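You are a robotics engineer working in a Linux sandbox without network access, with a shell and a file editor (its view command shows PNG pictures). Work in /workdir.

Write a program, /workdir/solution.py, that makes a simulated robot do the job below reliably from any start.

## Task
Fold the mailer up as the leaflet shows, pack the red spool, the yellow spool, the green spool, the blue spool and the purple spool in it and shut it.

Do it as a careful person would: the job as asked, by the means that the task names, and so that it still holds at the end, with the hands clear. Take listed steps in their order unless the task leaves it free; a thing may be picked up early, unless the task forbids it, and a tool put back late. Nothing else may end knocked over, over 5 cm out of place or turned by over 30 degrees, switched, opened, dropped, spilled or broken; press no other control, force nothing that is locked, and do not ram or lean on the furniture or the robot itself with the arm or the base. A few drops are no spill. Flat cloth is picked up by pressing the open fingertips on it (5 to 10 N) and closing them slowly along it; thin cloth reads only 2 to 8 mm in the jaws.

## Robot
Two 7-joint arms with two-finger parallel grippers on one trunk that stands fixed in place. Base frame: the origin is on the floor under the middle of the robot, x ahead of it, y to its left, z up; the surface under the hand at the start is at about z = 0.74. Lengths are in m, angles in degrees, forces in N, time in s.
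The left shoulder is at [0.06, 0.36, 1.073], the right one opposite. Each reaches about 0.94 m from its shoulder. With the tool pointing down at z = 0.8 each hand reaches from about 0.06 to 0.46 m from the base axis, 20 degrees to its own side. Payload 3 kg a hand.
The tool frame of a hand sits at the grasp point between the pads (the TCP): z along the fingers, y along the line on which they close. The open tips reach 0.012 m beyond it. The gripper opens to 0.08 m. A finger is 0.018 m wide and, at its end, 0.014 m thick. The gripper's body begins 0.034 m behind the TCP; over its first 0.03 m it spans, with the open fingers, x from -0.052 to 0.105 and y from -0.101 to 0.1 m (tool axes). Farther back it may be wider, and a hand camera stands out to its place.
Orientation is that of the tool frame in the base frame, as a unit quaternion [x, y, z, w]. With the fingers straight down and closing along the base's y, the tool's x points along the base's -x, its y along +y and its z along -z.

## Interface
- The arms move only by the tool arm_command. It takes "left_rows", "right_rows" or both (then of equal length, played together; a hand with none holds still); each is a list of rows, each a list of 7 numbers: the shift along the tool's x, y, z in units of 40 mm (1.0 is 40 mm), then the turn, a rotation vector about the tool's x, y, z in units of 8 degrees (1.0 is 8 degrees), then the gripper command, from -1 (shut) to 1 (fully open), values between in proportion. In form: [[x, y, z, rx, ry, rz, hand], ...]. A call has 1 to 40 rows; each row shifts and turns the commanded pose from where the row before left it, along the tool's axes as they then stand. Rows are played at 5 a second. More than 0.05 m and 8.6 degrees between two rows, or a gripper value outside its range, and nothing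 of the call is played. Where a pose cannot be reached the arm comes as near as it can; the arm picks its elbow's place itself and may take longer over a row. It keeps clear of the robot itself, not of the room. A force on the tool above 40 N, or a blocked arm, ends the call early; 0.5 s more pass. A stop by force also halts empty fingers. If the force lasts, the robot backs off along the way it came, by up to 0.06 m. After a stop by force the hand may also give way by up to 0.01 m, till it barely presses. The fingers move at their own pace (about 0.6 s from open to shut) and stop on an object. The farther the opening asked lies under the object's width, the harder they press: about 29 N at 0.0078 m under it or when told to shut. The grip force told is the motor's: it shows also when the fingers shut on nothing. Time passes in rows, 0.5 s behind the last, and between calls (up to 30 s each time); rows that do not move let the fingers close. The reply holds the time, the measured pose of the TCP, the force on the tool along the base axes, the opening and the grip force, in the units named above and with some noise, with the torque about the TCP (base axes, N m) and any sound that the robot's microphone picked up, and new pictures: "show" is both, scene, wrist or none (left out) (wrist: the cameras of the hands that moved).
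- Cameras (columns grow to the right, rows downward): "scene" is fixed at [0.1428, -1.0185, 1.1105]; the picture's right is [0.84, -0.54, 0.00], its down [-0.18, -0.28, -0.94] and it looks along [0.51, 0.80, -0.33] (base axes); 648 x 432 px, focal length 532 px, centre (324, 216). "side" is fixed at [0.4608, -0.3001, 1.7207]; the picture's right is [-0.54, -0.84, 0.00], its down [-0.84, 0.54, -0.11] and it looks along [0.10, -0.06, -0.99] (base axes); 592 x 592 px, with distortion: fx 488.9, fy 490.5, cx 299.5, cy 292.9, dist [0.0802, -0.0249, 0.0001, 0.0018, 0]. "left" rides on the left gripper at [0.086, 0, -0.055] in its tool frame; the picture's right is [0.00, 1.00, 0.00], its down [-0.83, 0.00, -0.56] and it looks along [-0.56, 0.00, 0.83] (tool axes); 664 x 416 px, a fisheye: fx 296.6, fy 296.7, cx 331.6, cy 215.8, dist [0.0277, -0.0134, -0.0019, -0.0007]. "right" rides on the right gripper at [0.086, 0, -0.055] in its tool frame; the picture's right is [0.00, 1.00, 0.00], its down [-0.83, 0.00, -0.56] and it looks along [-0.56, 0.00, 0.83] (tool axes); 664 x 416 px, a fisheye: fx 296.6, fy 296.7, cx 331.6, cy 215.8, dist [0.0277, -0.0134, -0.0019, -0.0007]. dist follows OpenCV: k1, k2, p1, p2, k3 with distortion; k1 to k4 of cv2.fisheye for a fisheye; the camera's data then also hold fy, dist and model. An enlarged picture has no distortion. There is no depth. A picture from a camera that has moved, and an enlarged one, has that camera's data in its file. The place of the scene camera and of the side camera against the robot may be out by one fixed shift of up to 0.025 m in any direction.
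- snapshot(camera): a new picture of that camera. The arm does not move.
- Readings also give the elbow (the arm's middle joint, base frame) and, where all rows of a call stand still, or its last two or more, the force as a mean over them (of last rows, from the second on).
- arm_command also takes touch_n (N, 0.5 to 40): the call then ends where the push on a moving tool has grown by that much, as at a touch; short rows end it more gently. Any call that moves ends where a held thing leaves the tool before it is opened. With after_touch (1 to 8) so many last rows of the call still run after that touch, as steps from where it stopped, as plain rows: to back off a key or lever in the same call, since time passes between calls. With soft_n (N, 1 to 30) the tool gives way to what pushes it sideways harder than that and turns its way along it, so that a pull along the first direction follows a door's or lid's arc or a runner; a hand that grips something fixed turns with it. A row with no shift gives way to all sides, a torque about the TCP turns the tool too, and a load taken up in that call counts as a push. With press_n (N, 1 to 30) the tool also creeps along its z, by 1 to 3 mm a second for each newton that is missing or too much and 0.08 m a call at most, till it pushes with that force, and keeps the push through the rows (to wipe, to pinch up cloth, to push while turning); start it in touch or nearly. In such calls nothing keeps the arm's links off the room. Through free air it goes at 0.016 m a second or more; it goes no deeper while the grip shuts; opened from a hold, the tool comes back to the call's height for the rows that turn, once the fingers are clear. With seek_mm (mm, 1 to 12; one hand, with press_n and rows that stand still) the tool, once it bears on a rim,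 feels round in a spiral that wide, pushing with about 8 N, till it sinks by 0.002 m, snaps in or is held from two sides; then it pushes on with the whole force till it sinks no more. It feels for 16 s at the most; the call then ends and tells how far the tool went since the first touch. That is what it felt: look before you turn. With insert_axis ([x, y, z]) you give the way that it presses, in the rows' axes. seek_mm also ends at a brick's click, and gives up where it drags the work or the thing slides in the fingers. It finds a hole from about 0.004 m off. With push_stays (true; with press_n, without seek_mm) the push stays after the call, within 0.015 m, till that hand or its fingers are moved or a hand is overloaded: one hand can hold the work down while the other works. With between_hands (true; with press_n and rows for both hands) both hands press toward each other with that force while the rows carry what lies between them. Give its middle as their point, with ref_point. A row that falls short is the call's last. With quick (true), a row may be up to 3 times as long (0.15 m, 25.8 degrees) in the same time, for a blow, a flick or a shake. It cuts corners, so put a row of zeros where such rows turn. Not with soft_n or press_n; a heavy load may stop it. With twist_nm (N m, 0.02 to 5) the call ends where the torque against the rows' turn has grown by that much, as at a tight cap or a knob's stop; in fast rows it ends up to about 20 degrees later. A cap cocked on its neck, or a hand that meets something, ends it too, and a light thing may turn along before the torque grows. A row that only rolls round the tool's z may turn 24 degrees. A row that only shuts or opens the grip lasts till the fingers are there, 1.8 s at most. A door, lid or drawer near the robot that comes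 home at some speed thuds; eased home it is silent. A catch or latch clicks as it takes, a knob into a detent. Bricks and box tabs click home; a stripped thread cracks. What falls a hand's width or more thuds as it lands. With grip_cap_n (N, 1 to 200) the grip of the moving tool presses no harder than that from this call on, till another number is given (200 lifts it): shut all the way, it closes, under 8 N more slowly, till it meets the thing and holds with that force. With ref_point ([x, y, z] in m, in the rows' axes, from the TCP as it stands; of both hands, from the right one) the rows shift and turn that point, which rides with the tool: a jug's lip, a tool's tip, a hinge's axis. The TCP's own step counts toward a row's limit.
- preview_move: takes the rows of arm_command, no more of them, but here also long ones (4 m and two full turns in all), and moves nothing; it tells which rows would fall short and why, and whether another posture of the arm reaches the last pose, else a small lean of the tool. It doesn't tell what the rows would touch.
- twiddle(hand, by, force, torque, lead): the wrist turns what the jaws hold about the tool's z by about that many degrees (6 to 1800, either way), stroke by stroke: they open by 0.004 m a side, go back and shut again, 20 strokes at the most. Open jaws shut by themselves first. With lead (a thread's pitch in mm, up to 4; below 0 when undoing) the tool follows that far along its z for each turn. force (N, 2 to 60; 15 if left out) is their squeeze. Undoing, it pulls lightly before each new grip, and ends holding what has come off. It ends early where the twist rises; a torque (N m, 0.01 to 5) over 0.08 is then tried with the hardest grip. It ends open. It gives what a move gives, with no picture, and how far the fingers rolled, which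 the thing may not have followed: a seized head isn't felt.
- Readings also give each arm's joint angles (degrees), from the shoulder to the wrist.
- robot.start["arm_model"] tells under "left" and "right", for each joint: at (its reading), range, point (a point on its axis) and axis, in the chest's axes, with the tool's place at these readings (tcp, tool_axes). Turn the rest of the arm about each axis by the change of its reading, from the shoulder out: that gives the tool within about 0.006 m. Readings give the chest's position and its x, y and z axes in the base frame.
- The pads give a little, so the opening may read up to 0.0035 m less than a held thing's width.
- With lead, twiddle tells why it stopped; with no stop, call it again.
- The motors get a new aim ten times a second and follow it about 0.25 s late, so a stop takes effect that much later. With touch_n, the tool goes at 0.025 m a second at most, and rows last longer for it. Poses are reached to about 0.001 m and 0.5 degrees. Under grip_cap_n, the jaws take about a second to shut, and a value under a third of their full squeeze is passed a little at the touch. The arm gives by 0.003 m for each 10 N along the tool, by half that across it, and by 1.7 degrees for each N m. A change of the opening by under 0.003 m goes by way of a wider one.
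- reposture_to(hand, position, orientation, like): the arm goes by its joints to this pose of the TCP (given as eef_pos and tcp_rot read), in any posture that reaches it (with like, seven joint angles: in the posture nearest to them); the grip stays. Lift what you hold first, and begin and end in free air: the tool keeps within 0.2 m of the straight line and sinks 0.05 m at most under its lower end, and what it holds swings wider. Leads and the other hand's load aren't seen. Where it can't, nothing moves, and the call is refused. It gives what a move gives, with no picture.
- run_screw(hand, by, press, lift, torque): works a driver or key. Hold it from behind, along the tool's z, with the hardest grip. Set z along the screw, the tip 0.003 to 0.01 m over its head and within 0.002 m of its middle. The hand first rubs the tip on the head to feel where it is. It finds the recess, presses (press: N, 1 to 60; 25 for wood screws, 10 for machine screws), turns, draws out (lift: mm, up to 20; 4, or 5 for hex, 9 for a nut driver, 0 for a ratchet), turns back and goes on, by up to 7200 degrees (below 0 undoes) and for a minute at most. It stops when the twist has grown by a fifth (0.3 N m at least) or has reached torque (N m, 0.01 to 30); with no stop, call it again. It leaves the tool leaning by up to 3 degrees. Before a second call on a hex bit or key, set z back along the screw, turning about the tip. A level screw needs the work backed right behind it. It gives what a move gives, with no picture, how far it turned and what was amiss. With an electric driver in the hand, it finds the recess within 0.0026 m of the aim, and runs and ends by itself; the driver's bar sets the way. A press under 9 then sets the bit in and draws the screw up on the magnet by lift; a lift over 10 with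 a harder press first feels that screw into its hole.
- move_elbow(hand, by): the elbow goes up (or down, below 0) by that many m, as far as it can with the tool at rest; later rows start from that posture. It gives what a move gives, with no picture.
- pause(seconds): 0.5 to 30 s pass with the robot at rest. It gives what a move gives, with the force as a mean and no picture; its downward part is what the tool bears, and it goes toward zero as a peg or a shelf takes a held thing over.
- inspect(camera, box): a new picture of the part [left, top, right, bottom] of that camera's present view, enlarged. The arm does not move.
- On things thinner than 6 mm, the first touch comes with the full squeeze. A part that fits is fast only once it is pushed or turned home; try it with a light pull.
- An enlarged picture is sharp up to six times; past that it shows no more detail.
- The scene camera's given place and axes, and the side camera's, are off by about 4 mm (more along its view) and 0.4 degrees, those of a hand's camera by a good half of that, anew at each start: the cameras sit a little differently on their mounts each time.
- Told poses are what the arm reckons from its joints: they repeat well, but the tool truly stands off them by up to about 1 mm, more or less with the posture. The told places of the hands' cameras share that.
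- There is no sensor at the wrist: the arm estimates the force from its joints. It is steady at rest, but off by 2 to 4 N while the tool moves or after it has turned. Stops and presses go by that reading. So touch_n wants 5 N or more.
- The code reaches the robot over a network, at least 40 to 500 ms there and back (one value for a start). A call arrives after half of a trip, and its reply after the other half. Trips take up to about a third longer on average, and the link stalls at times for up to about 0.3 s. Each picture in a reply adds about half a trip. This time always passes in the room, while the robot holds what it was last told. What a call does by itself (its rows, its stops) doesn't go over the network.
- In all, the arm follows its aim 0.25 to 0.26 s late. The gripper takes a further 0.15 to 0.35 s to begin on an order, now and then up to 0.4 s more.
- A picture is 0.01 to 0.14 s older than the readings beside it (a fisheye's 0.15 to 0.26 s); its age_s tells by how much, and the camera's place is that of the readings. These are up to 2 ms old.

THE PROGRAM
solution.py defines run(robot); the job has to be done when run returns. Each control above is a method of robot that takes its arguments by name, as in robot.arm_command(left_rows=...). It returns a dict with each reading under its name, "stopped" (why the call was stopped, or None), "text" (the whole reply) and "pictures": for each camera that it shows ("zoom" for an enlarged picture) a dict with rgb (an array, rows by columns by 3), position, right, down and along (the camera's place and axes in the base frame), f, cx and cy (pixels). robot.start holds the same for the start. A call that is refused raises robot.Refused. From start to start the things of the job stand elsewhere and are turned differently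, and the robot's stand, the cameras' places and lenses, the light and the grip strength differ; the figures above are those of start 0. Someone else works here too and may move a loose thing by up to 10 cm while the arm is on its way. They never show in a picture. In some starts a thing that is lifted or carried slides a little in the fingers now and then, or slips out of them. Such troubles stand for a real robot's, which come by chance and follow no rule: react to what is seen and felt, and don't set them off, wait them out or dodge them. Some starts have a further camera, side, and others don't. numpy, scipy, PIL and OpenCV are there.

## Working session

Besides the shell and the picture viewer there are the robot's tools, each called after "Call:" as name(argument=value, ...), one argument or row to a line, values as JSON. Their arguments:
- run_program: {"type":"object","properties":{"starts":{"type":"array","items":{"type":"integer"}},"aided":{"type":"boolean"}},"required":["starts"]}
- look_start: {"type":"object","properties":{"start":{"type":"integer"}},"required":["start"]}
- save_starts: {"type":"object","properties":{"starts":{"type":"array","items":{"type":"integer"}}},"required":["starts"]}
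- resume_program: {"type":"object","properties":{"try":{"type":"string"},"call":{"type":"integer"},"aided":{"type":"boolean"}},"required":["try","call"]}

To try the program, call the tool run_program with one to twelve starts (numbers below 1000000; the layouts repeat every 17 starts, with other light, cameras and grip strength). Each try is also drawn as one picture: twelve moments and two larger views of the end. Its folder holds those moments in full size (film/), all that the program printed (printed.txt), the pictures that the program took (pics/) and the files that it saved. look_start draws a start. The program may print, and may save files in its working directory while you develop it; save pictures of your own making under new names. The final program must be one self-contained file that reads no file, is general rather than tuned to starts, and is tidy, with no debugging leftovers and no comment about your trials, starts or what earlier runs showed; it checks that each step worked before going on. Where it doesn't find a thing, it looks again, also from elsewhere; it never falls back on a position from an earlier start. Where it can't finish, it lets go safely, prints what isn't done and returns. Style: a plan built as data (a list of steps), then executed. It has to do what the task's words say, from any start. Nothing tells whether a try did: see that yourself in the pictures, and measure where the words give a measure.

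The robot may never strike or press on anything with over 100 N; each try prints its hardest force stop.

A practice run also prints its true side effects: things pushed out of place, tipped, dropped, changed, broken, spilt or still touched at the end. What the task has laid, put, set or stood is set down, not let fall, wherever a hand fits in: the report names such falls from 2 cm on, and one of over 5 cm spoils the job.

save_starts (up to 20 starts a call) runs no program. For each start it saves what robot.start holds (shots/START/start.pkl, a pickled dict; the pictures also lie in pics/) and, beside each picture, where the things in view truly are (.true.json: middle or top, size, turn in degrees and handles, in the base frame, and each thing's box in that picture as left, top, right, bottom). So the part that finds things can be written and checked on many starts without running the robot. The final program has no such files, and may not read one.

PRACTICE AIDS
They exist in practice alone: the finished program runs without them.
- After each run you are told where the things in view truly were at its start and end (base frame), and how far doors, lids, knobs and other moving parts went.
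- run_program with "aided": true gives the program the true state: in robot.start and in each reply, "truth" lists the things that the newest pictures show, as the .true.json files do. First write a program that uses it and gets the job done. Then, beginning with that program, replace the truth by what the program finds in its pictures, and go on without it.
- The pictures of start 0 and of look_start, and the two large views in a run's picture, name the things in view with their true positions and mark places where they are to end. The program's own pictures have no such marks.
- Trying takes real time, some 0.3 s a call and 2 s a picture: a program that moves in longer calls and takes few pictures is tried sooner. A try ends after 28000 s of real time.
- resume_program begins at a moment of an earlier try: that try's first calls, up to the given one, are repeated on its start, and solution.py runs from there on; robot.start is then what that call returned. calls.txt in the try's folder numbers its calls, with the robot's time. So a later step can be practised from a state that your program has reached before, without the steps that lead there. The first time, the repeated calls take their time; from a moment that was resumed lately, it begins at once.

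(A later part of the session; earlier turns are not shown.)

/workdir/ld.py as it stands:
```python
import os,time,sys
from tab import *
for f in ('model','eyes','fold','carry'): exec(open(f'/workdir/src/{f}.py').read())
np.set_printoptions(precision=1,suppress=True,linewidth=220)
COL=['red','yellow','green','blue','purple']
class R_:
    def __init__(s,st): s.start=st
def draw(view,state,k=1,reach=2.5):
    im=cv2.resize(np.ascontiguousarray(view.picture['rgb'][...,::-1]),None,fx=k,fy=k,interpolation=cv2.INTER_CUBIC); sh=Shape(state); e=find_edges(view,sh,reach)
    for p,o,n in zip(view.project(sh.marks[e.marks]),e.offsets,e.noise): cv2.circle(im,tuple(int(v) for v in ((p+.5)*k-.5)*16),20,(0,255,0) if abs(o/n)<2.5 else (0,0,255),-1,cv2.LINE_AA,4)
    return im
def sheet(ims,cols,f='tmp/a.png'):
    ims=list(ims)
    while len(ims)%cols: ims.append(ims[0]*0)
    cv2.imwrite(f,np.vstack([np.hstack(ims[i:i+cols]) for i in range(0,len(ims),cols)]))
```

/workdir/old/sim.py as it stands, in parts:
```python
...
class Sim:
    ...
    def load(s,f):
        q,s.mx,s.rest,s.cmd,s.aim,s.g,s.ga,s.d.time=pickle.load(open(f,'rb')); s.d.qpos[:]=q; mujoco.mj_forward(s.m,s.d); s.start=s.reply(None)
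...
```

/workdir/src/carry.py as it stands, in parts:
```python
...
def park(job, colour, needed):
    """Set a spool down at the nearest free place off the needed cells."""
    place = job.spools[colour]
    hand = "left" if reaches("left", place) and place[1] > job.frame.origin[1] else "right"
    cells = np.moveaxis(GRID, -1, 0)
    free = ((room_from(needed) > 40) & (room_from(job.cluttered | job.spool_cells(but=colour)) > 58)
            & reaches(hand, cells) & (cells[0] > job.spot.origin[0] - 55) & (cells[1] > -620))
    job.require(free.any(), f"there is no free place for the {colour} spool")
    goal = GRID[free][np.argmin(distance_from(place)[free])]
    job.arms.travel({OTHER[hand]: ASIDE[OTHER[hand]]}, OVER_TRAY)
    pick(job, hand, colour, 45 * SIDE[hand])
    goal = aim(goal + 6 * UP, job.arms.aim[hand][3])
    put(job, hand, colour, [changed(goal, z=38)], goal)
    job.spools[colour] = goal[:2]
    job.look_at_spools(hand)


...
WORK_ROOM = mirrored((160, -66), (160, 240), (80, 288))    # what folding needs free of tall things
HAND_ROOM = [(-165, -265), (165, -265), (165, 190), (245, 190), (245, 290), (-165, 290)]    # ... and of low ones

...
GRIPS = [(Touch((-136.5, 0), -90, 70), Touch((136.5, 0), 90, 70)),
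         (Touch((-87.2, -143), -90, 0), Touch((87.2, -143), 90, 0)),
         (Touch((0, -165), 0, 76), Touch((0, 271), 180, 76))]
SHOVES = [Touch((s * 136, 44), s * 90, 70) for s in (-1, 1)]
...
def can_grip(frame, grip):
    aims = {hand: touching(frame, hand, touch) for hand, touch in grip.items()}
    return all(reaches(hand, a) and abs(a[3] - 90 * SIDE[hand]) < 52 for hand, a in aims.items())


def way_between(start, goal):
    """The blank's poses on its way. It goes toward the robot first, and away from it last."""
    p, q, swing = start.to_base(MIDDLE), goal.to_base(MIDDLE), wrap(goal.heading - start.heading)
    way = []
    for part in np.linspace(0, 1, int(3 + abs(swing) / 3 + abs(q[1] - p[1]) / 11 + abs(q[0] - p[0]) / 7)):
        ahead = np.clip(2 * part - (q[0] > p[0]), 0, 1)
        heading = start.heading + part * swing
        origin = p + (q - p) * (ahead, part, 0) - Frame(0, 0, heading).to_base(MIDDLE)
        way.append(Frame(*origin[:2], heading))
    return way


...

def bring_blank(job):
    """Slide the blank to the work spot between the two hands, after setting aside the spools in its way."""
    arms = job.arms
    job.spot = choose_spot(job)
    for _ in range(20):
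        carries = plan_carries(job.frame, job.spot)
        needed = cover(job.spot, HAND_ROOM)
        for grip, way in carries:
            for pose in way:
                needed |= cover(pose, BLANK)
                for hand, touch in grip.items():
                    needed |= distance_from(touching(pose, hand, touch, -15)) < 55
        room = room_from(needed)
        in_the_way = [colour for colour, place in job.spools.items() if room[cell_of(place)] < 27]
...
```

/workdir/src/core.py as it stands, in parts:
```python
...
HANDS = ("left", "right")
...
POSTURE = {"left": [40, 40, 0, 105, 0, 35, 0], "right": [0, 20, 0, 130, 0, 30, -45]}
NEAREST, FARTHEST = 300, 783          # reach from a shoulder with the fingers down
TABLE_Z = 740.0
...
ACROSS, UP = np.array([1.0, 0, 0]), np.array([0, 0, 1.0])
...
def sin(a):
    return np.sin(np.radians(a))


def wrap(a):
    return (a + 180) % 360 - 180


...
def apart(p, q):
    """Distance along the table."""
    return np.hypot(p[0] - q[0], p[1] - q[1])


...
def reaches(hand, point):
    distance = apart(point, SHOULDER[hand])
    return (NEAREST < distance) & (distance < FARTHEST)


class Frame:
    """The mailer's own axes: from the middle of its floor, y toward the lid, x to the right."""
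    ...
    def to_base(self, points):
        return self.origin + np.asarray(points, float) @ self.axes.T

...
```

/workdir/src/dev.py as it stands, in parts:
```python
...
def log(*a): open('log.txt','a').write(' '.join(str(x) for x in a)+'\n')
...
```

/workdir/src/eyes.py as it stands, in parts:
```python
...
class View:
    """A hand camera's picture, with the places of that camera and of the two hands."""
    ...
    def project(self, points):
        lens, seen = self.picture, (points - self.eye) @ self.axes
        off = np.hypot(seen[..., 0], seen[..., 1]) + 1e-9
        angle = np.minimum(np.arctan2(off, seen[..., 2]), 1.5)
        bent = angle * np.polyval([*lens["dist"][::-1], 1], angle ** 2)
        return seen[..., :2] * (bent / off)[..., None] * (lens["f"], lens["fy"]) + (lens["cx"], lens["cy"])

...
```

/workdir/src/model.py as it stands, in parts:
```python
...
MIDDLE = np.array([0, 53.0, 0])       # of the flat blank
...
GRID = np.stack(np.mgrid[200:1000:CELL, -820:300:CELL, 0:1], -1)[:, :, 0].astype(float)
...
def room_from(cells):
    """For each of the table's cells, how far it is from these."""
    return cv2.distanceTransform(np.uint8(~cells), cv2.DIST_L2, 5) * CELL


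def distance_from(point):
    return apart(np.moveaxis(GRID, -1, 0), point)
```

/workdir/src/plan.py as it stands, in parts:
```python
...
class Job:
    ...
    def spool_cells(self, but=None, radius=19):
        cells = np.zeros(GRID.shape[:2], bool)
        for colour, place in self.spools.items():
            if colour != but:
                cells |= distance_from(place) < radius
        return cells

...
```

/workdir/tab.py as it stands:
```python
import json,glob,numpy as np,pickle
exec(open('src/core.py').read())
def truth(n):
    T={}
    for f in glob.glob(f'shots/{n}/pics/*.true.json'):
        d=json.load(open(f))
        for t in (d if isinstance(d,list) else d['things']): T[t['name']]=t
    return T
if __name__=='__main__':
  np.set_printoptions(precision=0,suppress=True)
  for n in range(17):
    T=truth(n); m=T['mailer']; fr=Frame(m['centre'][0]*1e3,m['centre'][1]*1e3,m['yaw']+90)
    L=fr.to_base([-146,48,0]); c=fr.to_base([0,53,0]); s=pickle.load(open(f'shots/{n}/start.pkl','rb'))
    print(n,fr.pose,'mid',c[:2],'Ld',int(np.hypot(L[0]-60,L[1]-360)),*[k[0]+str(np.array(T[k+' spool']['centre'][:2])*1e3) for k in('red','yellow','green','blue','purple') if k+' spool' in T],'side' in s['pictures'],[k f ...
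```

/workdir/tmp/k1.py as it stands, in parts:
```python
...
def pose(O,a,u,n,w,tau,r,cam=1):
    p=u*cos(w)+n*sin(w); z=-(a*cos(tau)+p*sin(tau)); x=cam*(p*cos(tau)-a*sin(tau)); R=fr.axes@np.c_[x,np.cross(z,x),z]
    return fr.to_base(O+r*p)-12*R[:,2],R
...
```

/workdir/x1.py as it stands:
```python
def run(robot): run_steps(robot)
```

View /workdir/tmp/a.png

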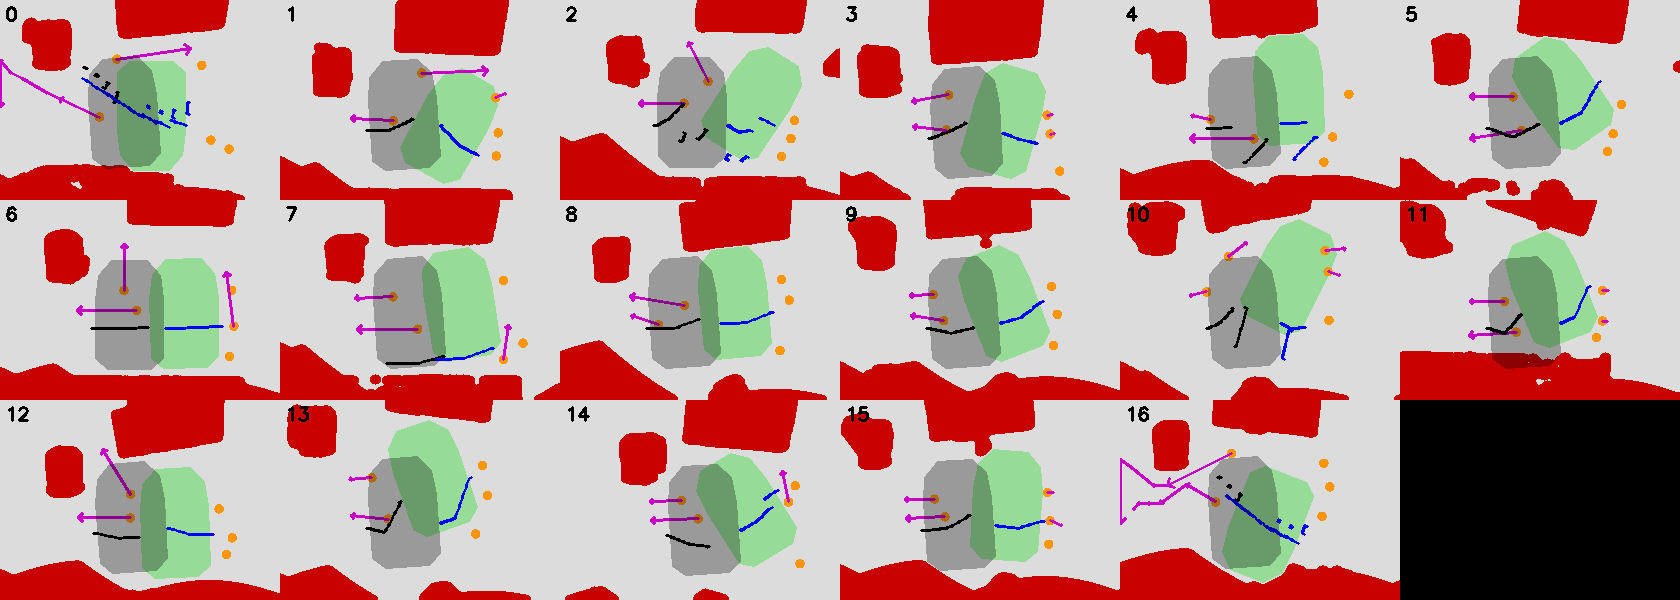

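```bash
cd /workdir && rm -f tmp/a.png && python3 - <<'E'
exec(open("ld.py").read())
# plane sweep between two starts of one layout (hand cameras)
for a,b in ((0,17),(1,18),(10,27)):
    V=[View('right',pickle.load(open(f'shots/{n}/start.pkl','rb'))['pictures']['right'],{}) for n in (a,b)]
    for y0,y1 in ((-830,-690),):
        res=[]
        for z in range(-30,100,4):
            P=np.stack(np.mgrid[480:680:2,y0:y1:2,z:z+1],-1)[:,:,0].astype(float)
            I=[np.log(cv2.remap(v.light,np.float32(v.project(P)),None,1)+5) for v in V]; I=[cv2.GaussianBlur(i,(0,0),1)-cv2.GaussianBlur(i,(0,0),6) for i in I]
            res.append((round(float(np.corrcoef(I[0].ravel(),I[1].ravel())[0,1]),2),z))
        print(a,b,sorted(res)[-3:])
print([v for k,v in truth(11).items() if 'lag' in k])
sheet([pickle.load(open(f'shots/{n}/start.pkl','rb'))['pictures']['scene']['rgb'][...,::-1] for n in (3,11)],2)
E
```

```text
0 17 [(0.94, -18), (0.95, -26), (0.95, -22)]
1 18 [(0.93, -30), (0.93, -26), (0.94, -22)]
10 27 [(0.91, 2), (0.95, -6), (0.95, -2)]
[{'name': 'dobby lag', 'centre': [0.335, -0.78, 0.747], 'size': [0.212, 0.026, 0.014], 'yaw': -180.0, 'tilt': 0, 'foot_top_z': [0.74, 0.754]}]
```

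```bash
cd /workdir && rm -f tmp/a.png && python3 - <<'E'
s=open('src/carry.py').read()
a=s.index('def way_between'); b=s.index('def bring_blank')
s=s[:a]+'''def way_between(start, goal, cluttered):
    """The blank's poses on its way. It goes toward the robot first; a wide turn is made where it has room."""
    swing = (goal.heading - start.heading + 130) % 360 - 130
    first = np.array([*start.to_base(MIDDLE)[:2], start.heading])
    last = np.array([*goal.to_base(MIDDLE)[:2], start.heading + swing])
    if abs(swing) > 55:
        cramped = np.maximum(0, 255 - room_from(cluttered & (GRID[..., 0] > 480)))
        pivot = GRID.reshape(-1, 3)[np.argmin(distance_from((515, -220)) + 5 * cramped), :2]
        stops = [first, (*pivot, first[2]), (*pivot, last[2]), last]
    else:
        stops = [first, (min(first[0], last[0]), (first[1] + last[1]) / 2, first[2] + swing / 3), last]
    poses = [first]
    for stop in stops[1:]:
        poses += list(np.linspace(poses[-1], stop, int(np.linalg.norm((stop - poses[-1]) / (11, 11, 3))) + 2)[1:])
    return [Frame(*Frame(*pose).to_base(-MIDDLE)[:2], pose[2]) for pose in poses]


def plan_carries(frame, goal, cluttered):
    """The grips that bring the blank to the goal, each with the poses that it takes it through.

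    Where the left hand can't reach the blank, the right hand shoves it over.
    """
    carries = []
    while len(carries) < 5 and (apart(frame.origin, goal.origin) > 9 or abs(wrap(frame.heading - goal.heading)) > 3):
        way = way_between(frame, goal, cluttered)
        grips = [dict(zip(HANDS, pair[::order])) for pair in GRIPS for order in (1, -1)]
        lengths = [next((i for i, pose in enumerate(way) if not can_grip(pose, grip)), len(way)) for grip in grips]
        if max(lengths) > 2:
            carries.append((grips[np.argmax(lengths)], way[:max(lengths)]))
        else:
            touch = min(SHOVES, key=lambda shove: frame.to_base((*shove.point, 0))[1])
            way = [Frame(*frame.to_base(-far * sin(touch.yaw) * ACROSS)[:2], frame.heading) for far in range(0, 57, 8)]
            carries.append(({"right": touch}, way))
        frame = carries[-1][1][-1]
    return carries


'''+s[b:]
s=s.replace('plan_carries(job.frame, job.spot)','plan_carries(job.frame, job.spot, job.cluttered)').replace('(245, 290), (-165, 290)]    # ... and of low ones','(245, 500), (-165, 500)]    # ... and of spools')
s=s.replace('''    free = ((room_from(needed) > 40) & (room_from(job.cluttered | job.spool_cells(but=colour)) > 58)
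            & reaches(hand, cells) & (cells[0] > job.spot.origin[0] - 55) & (cells[1] > -620))
''','''    on_table = (cells[0] > job.spot.origin[0] - 55) & (cells[1] > min(y for _, y in job.spools.values()) - 8)
    free = (on_table & reaches(hand, cells) & (reaches("left", cells) | (cells[1] < job.spot.origin[1]))
            & (room_from(needed) > 40) & (room_from(job.cluttered | job.spool_cells(but=colour)) > 58))
''')
open('src/carry.py','w').write(s)
E
sed -i 's/NEAREST, FARTHEST = 300, 783/NEAREST, FARTHEST = 272, 783/' src/core.py; python3 t2.py
```

```text
0 [ 495. -200.    4.] l:purple@-45 r:blue@45 carrylr31 carrylr36 carrylr22 0.3
1 [ 485. -200.    4.] l:purple@-45 r:blue@45 r:red@45 carrylr27 0.1
2 [ 495. -230.    0.] l:purple@-45 r:blue@45 carrylr17 carrylr20 0.1
3 [ 455. -210.    4.] l:purple@-45 l:blue@-45 r:red@45 r:green@45 carrylr22 0.1
4 [ 495. -200.    4.] l:blue@-45 l:purple@-45 carrylr26 0.1
5 [ 495. -200.    4.] l:blue@-45 l:purple@-45 carrylr26 0.1
6 [ 485. -220.    0.] r:purple@45 r:blue@45 r:red@45 carrylr25 0.1
7 [ 495. -220.    4.] l:purple@-45 l:blue@-45 r:yellow@45 carrylr25 0.1
8 [ 495. -200.    4.] l:purple@-45 l:blue@-45 carrylr25 0.1
9 [ 495. -200.    4.] l:purple@-45 l:blue@-45 carrylr23 0.1
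10 [ 495. -200.    4.] l:purple@-45 r:blue@45 r:red@45 r:green@45 carrylr33 0.2
11 [ 495. -200.    4.] l:purple@-45 l:blue@-45 r:green@45 r:yellow@30 carrylr22 0.1
12 [ 475. -230.    4.] l:blue@-45 r:purple@45 carrylr22 0.1
13 [ 495. -200.    4.] l:purple@-45 l:blue@-45 carrylr25 0.1
14 [ 465. -280.    4.] l:purple@-45 l:blue@-45 r:yellow@30 carryr12 carrylr21 0.1
15 [ 485. -180.    4.] l:blue@-30 l:purple@-45 r:yellow@45 r:green@45 carrylr24 0.1
16 [ 495. -200.    4.] l:blue@-45 r:purple@45 carrylr36 carrylr36 carrylr22 0.3
```

View /workdir/tmp/a.png

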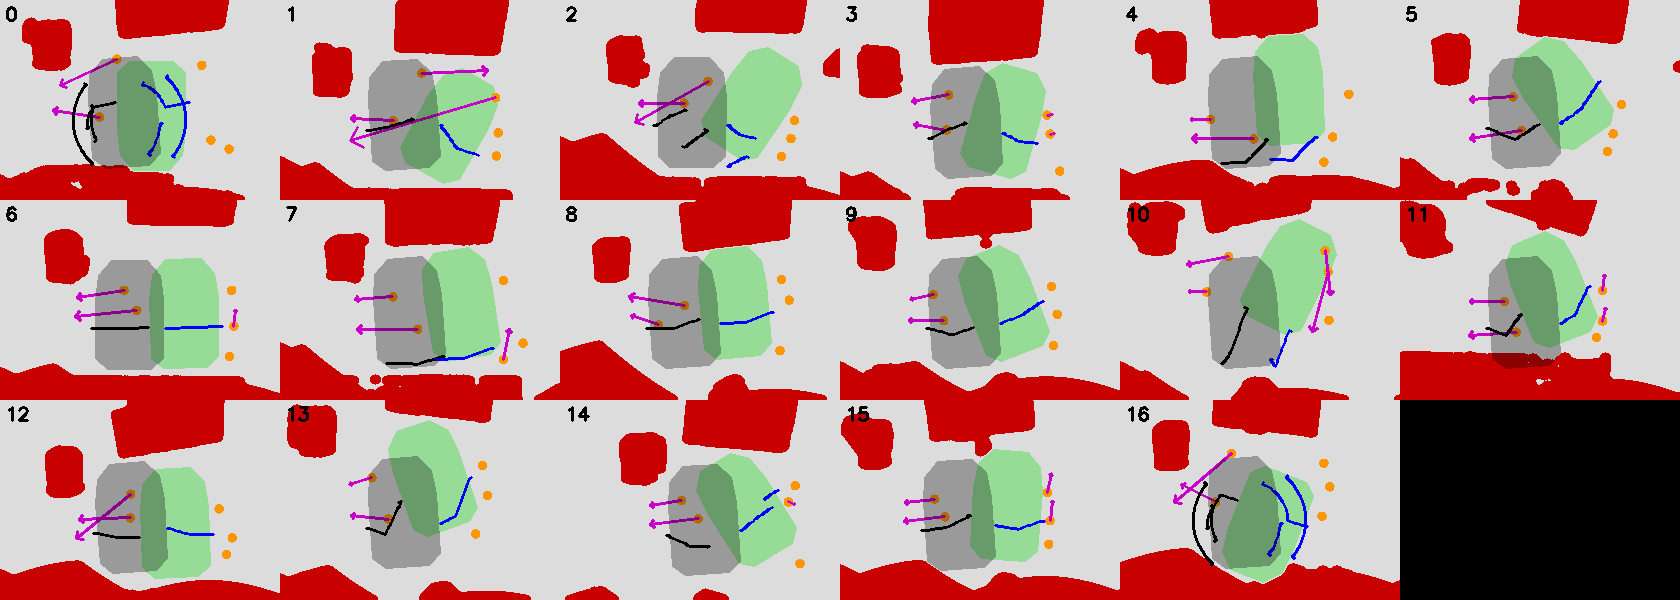

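```bash
cd /workdir && sed -i 's/changed(goal, z=38)/changed(goal, z=54)/' src/carry.py && ./mk x1.py
```

```text
(no output)
```

Call:
run_program(
  starts=[17,31,20],
  aided=true,
)

```text
start 17: the program ran to its end; ended at 65 s after 32 calls; force stops 1, the hardest at 40 N; side effects: sample box inner is still touched; sample box flap is still touched; picture: runs/040_start17/film.png
truly, at the start (base frame, m): mailer middle [0.587, -0.308, 0.742], turned 90.0 degrees; red spool middle [0.438, -0.545, 0.751], turned -1.0 degrees; mailer inside top [0.585, -0.308, 0.743], turned 90.0 degrees; yellow spool middle [0.402, -0.618, 0.751], turned 131.0 degrees; green spool middle [0.74, -0.508, 0.751], turned 144.0 degrees; blue spool middle [0.769, -0.17, 0.751], turned -123.0 degrees; purple spool middle [0.532, -0.1, 0.751], turned 152.0 degrees; mailer left lid wing middle [0.411, -0.413, 0.741], turned to 0.0 degrees (shut 90.0, open 0.0); folded blue t-shirt middle [0.786, 0.066, 0.77], turned -89.0 degrees; mailer left back ear middle [0.499, -0.423, 0.742], turned to 0.0 degrees (shut 90.0, open 0.0); folded yellow t-shirt middle [0.791, 0.072, 0.75], turned -91.0 degrees; mailer right side middle [0.586, -0.194, 0.742], turned to -0.0 degrees (shut 90.0, open 0.0); mailer lid flap middle [0.334, -0.31, 0.741], turned to -0.0 degrees (shut 90.0, open 0.0); mailer right front ear middle [0.678, -0.194, 0.742], turned to -0.0 degrees (shut 90.0, open 0.0); mailer lid middle [0.414, -0.309, 0.741], turned to 0.0 degrees (shut 90.0, open 0.0); mailer right back ear middle [0.498, -0.195, 0.742], turned to 0.0 degrees (shut 90.0, open 0.0)
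truly, at the end (base frame, m): mailer middle [0.497, -0.17, 0.742], turned -159.0 degrees; red spool middle [0.438, -0.545, 0.751], turned -1.0 degrees; mailer inside top [0.498, -0.172, 0.743], turned -159.0 degrees; yellow spool middle [0.402, -0.618, 0.751], turned 131.0 degrees; green spool middle [0.74, -0.508, 0.751], turned 144.0 degrees; blue spool middle [0.661, 0.054, 0.751], turned -123.0 degrees; purple spool middle [0.557, 0.084, 0.751], turned 152.0 degrees; mailer lid flap middle [0.588, -0.406, 0.742], turned to -0.1 degrees (shut 90.0, open 0.0); mailer inner wall middle [0.446, -0.039, 0.742], turned to -0.1 degrees (shut 90.0, open 0.0); mailer wall top middle [0.455, -0.063, 0.742], turned to -0.1 degrees (shut 90.0, open 0.0); mailer front wall middle [0.465, -0.087, 0.742], turned to 0.0 degrees (shut 90.0, open 0.0); mailer lid middle [0.559, -0.332, 0.742], turned to 0.1 degrees (shut 90.0, open 0.0); mailer left front ear middle [0.57, -0.043, 0.742], turned to 0.0 degrees (shut 90.0, open 0.0); mailer right front ear middle [0.357, -0.126, 0.742], turned to 0.1 degrees (shut 90.0, open 0.0); mailer right lid wing middle [0.464, -0.372, 0.742], turned to 0.0 degrees (shut 90.0, open 0.0); mailer left lid wing middle [0.657, -0.297, 0.742], turned to 0.1 degrees (shut 90.0, open 0.0)
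truly, parts that move: mailer left lid wing turns from 90 (shut) to 0 (open) degrees: 0 at the start, 0 to 0.1 on the way, 0.1 at the end; mailer left back ear turns from 90 (shut) to 0 (open) degrees: 0 at the start, 0 to 0.1 on the way, 0.1 at the end; mailer right side turns from 90 (shut) to 0 (open) degrees: -0 at the start, -0.1 to -0 on the way, -0.1 at the end; mailer lid flap turns from 90 (shut) to 0 (open) degrees: -0 at the start, -0.1 to -0 on the way, -0.1 at the end; mailer right front ear turns from 90 (shut) to 0 (open) degrees: -0 at the start, -0 to 0.1 on the way, 0.1 at the end; mailer lid turns from 90 (shut) to 0 (open) degrees: 0 at the start, 0 to 0.1 on the way, 0.1 at the end; mailer right back ear turns from 90 (shut) to 0 (open) degrees: 0 at the start, 0 to 0.1 on the way, 0.1 at the end; mailer right lid wing turns from 90 (shut) to 0 (open) degrees: 0 at the start, 0 to 0 on the way, 0 at the end

start 31: the program ran to its end; ended at 62 s after 30 calls; force stops 1, the hardest at 40 N; side effects: sample box right side is still touched; sample box left side is still touched; picture: runs/040_start31/film.png
truly, at the start (base frame, m): mailer middle [0.518, -0.468, 0.741], turned -58.0 degrees; red spool middle [0.35, -0.667, 0.751], turned 98.0 degrees; mailer inside top [0.519, -0.467, 0.743], turned -58.0 degrees; yellow spool middle [0.599, -0.631, 0.751], turned -66.0 degrees; green spool middle [0.665, -0.657, 0.751], turned -23.0 degrees; blue spool middle [0.525, -0.258, 0.751], turned 160.0 degrees; purple spool middle [0.599, -0.19, 0.751], turned 155.0 degrees; folded blue t-shirt middle [0.736, -0.034, 0.77], turned -89.0 degrees; folded yellow t-shirt middle [0.741, -0.028, 0.75], turned -91.0 degrees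; mailer wall top middle [0.42, -0.529, 0.741], turned to -0.0 degrees (shut 90.0, open 0.0); mailer inner wall middle [0.399, -0.543, 0.741], turned to 0.0 degrees (shut 90.0, open 0.0); mailer front wall middle [0.442, -0.515, 0.741], turned to -0.0 degrees (shut 90.0, open 0.0); mailer left front ear middle [0.379, -0.42, 0.741], turned to -0.0 degrees (shut 90.0, open 0.0); mailer right front ear middle [0.501, -0.613, 0.741], turned to -0.0 degrees (shut 90.0, open 0.0); mailer left side middle [0.457, -0.371, 0.741], turned to 0.0 degrees (shut 90.0, open 0.0); mailer right side middle [0.578, -0.564, 0.741], turned to 0.0 degrees (shut 90.0, open 0.0)
truly, at the end (base frame, m): mailer middle [0.492, -0.292, 0.742], turned -81.0 degrees; red spool middle [0.35, -0.667, 0.751], turned 98.0 degrees; mailer inside top [0.493, -0.292, 0.743], turned -81.0 degrees; yellow spool middle [0.599, -0.631, 0.751], turned -66.0 degrees; green spool middle [0.665, -0.657, 0.751], turned -23.0 degrees; blue spool middle [0.528, -0.027, 0.751], turned 161.0 degrees; purple spool middle [0.6, -0.039, 0.751], turned 154.0 degrees; mailer right side middle [0.51, -0.405, 0.742], turned to -0.1 degrees (shut 90.0, open 0.0); mailer left side middle [0.473, -0.179, 0.742], turned to -0.1 degrees (shut 90.0, open 0.0); mailer left back ear middle [0.561, -0.165, 0.742], turned to 0.2 degrees (shut 90.0, open 0.0); mailer right back ear middle [0.598, -0.39, 0.742], turned to 0.0 degrees (shut 90.0, open 0.0); mailer right front ear middle [0.42, -0.419, 0.742], turned to 0.1 degrees (shut 90.0, open 0.0); mailer left front ear middle [0.382, -0.194, 0.742], turned to 0.1 degrees (shut 90.0, open 0.0); mailer front wall middle [0.403, -0.307, 0.742], turned to 0.0 degrees (shut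 90.0, open 0.0); mailer back wall middle [0.58, -0.278, 0.742], turned to -0.1 degrees (shut 90.0, open 0.0); mailer left lid wing middle [0.648, -0.161, 0.742], turned to 0.0 degrees (shut 90.0, open 0.0)
truly, parts that move: mailer wall top turns from 90 (shut) to 0 (open) degrees: -0 at the start, -0 to -0 on the way, -0 at the end; mailer inner wall turns from 90 (shut) to 0 (open) degrees: 0 at the start, 0 to 0 on the way, -0 at the end; mailer front wall turns from 90 (shut) to 0 (open) degrees: -0 at the start, -0 to -0 on the way, 0 at the end; mailer left front ear turns from 90 (shut) to 0 (open) degrees: -0 at the start, -0 to 0.1 on the way, 0.1 at the end; mailer right front ear turns from 90 (shut) to 0 (open) degrees: -0 at the start, -0 to 0.1 on the way, 0.1 at the end; mailer left side turns from 90 (shut) to 0 (open) degrees: 0 at the start, -0.1 to 0 on the way, -0.1 at the end; mailer right side turns from 90 (shut) to 0 (open) degrees: 0 at the start, -0.1 to 0 on the way, -0.1 at the end; mailer back wall turns from 90 (shut) to 0 (open) degrees: -0 at the start, -0.1 to -0 on the way, -0.1 at the end

start 20: the program ran to its end; ended at 108 s after 58 calls; force stops 0; side effects: sample box is still touched; sample box left side is still touched; picture: runs/040_start20/film.png
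truly, at the start (base frame, m): mailer middle [0.465, -0.346, 0.741], turned -106.0 degrees; red spool middle [0.54, -0.533, 0.751], turned -97.0 degrees; mailer inside top [0.467, -0.346, 0.743], turned -106.0 degrees; yellow spool middle [0.314, -0.585, 0.751], turned -159.0 degrees; green spool middle [0.464, -0.546, 0.751], turned -172.0 degrees; blue spool middle [0.618, -0.138, 0.751], turned 69.0 degrees; purple spool middle [0.477, -0.128, 0.751], turned -146.0 degrees; mailer right side middle [0.433, -0.456, 0.741], turned to 0.0 degrees (shut 90.0, open 0.0); mailer right back ear middle [0.519, -0.48, 0.741], turned to 0.0 degrees (shut 90.0, open 0.0); mailer right front ear middle [0.345, -0.43, 0.741], turned to -0.0 degrees (shut 90.0, open 0.0); mailer left front ear middle [0.409, -0.211, 0.741], turned to -0.0 degrees (shut 90.0, open 0.0); mailer left side middle [0.497, -0.236, 0.741], turned to 0.0 degrees (shut 90.0, open 0.0); mailer right lid wing middle [0.605, -0.494, 0.741], turned to 0.0 degrees (shut 90.0, open 0.0); mailer back wall middle [0.551, -0.371, 0.741], turned to -0.0 degrees (shut 90.0, open 0.0); mailer front wall middle [0.379, -0.321, 0.741], turned to -0.0 degrees (shut 90.0, open 0.0); mailer wall top middle [0.355, -0.314, 0.741], turned to -0.0 degrees (shut 90.0, open 0.0)
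truly, at the end (base frame, m): mailer middle [0.457, -0.223, 0.741], turned -86.0 degrees; red spool middle [0.54, -0.553, 0.751], turned -98.0 degrees; mailer inside top [0.459, -0.223, 0.743], turned -86.0 degrees; yellow spool middle [0.314, -0.585, 0.751], turned -159.0 degrees; green spool middle [0.464, -0.546, 0.751], turned -172.0 degrees; blue spool middle [0.617, -0.003, 0.751], turned 69.0 degrees; purple spool middle [0.496, -0.009, 0.751], turned -146.0 degrees; mailer left side middle [0.452, -0.139, 0.763], turned to 108.8 degrees (shut 90.0, open 0.0); mailer right side middle [0.463, -0.318, 0.764], turned to 79.3 degrees (shut 90.0, open 0.0); mailer left front ear middle [0.36, -0.145, 0.763], turned to 0.2 degrees (shut 90.0, open 0.0); mailer left back ear middle [0.54, -0.133, 0.763], turned to 0.2 degrees (shut 90.0, open 0.0); mailer right back ear middle [0.552, -0.313, 0.763], turned to -0.5 degrees (shut 90.0, open 0.0); mailer back wall middle [0.546, -0.217, 0.741], turned to 0.1 degrees (shut 90.0, open 0.0); mailer front wall middle [0.368, -0.228, 0.742], turned to 0.1 degrees (shut 90.0, open 0.0); mailer right front ear middle [0.372, -0.324, 0.764], turned to -0.5 degrees (shut 90.0, open 0.0); mailer wall top middle [0.342, -0.23, 0.742], turned to -0.0 degrees (shut 90.0, open 0.0)
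truly, parts that move: mailer right side turns from 90 (shut) to 0 (open) degrees: 0 at the start, -0.1 to 138 on the way, 79.3 at the end; mailer right back ear turns from 90 (shut) to 0 (open) degrees: 0 at the start, -7.4 to 0 on the way, -0.5 at the end; mailer right front ear turns from 90 (shut) to 0 (open) degrees: -0 at the start, -7.5 to 0.2 on the way, -0.5 at the end; mailer left front ear turns from 90 (shut) to 0 (open) degrees: -0 at the start, -0 to 0.2 on the way, 0.2 at the end; mailer left side turns from 90 (shut) to 0 (open) degrees: 0 at the start, -0.2 to 108.8 on the way, 108.8 at the end; mailer right lid wing turns from 90 (shut) to 0 (open) degrees: 0 at the start, 0 to 0 on the way, 0 at the end; mailer back wall turns from 90 (shut) to 0 (open) degrees: -0 at the start, -0.2 to 0.1 on the way, 0.1 at the end; mailer front wall turns from 90 (shut) to 0 (open) degrees: -0 at the start, -0 to 0.2 on the way, 0.1 at the end
```

```bash
cd /workdir; for r in 040 041 042; do ls -d runs/$r*; ./lg $r | grep -v '^ \.' | cut -c1-200; done
```

```text
runs/040_start17
runs/040_start20
runs/040_start31
## find the things 0 0
 mounts [0.9 -2.9 -2.3 -0.1 -0.1 0.1] [2.7 0.6 2.8 0.2 0.2 0.5] err [1.4 0.4 0 ]
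## bring the blank between the hands 6 7
 spools l blue[2.2 0.5] purple[2.5 0.1]
 spools l purple[2.8 -0.4]
 spools l blue[2.6 0.2]
 spools l blue[2.3 0.2] purple[-1.1 1.1]
 look22 r 0.97 err [1.4 2 0.2] 519,-466,32 
 look25 r 0.96 err [2.4 2.4 0.2] 494,-416,30 
 look28 l r 0.82 err [4 -1.7 0.1] 496,-420,30 rs8
 STOP stopped in row 22 (right hand): the force on the tool passed its limit at 40 N (the readings are from after the stop); the command
TROUBLE stopped in row 22 (right hand): the force on the tool passed its limit at 40 N (the readings are from after the stop); the commanded pose is now the measured one [('run_steps', 1182), ('bring_ls: cannot access 'runs/041*': No such file or directory
ls: cannot access '/workdir/runs/041*': No such file or directory
cat: /log.txt: No such file or directory
ls: cannot access 'runs/042*': No such file or directory
ls: cannot access '/workdir/runs/042*': No such file or directory
cat: /log.txt: No such file or directory
```

```bash
cd /workdir && ls && wc -l src/*.py
```

```text
calls
dry.py
kin.py
ld.py
lg
mk
mont.py
old
ortho_all.py
pics
pr
runs
shots
solution.py
src
start0
t1.py
t2.py
tab.py
tmp
x1.py
  186 src/carry.py
  206 src/core.py
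   70 src/dev.py
  199 src/eyes.py
  284 src/fold.py
  126 src/model.py
  115 src/plan.py
 1186 total
```

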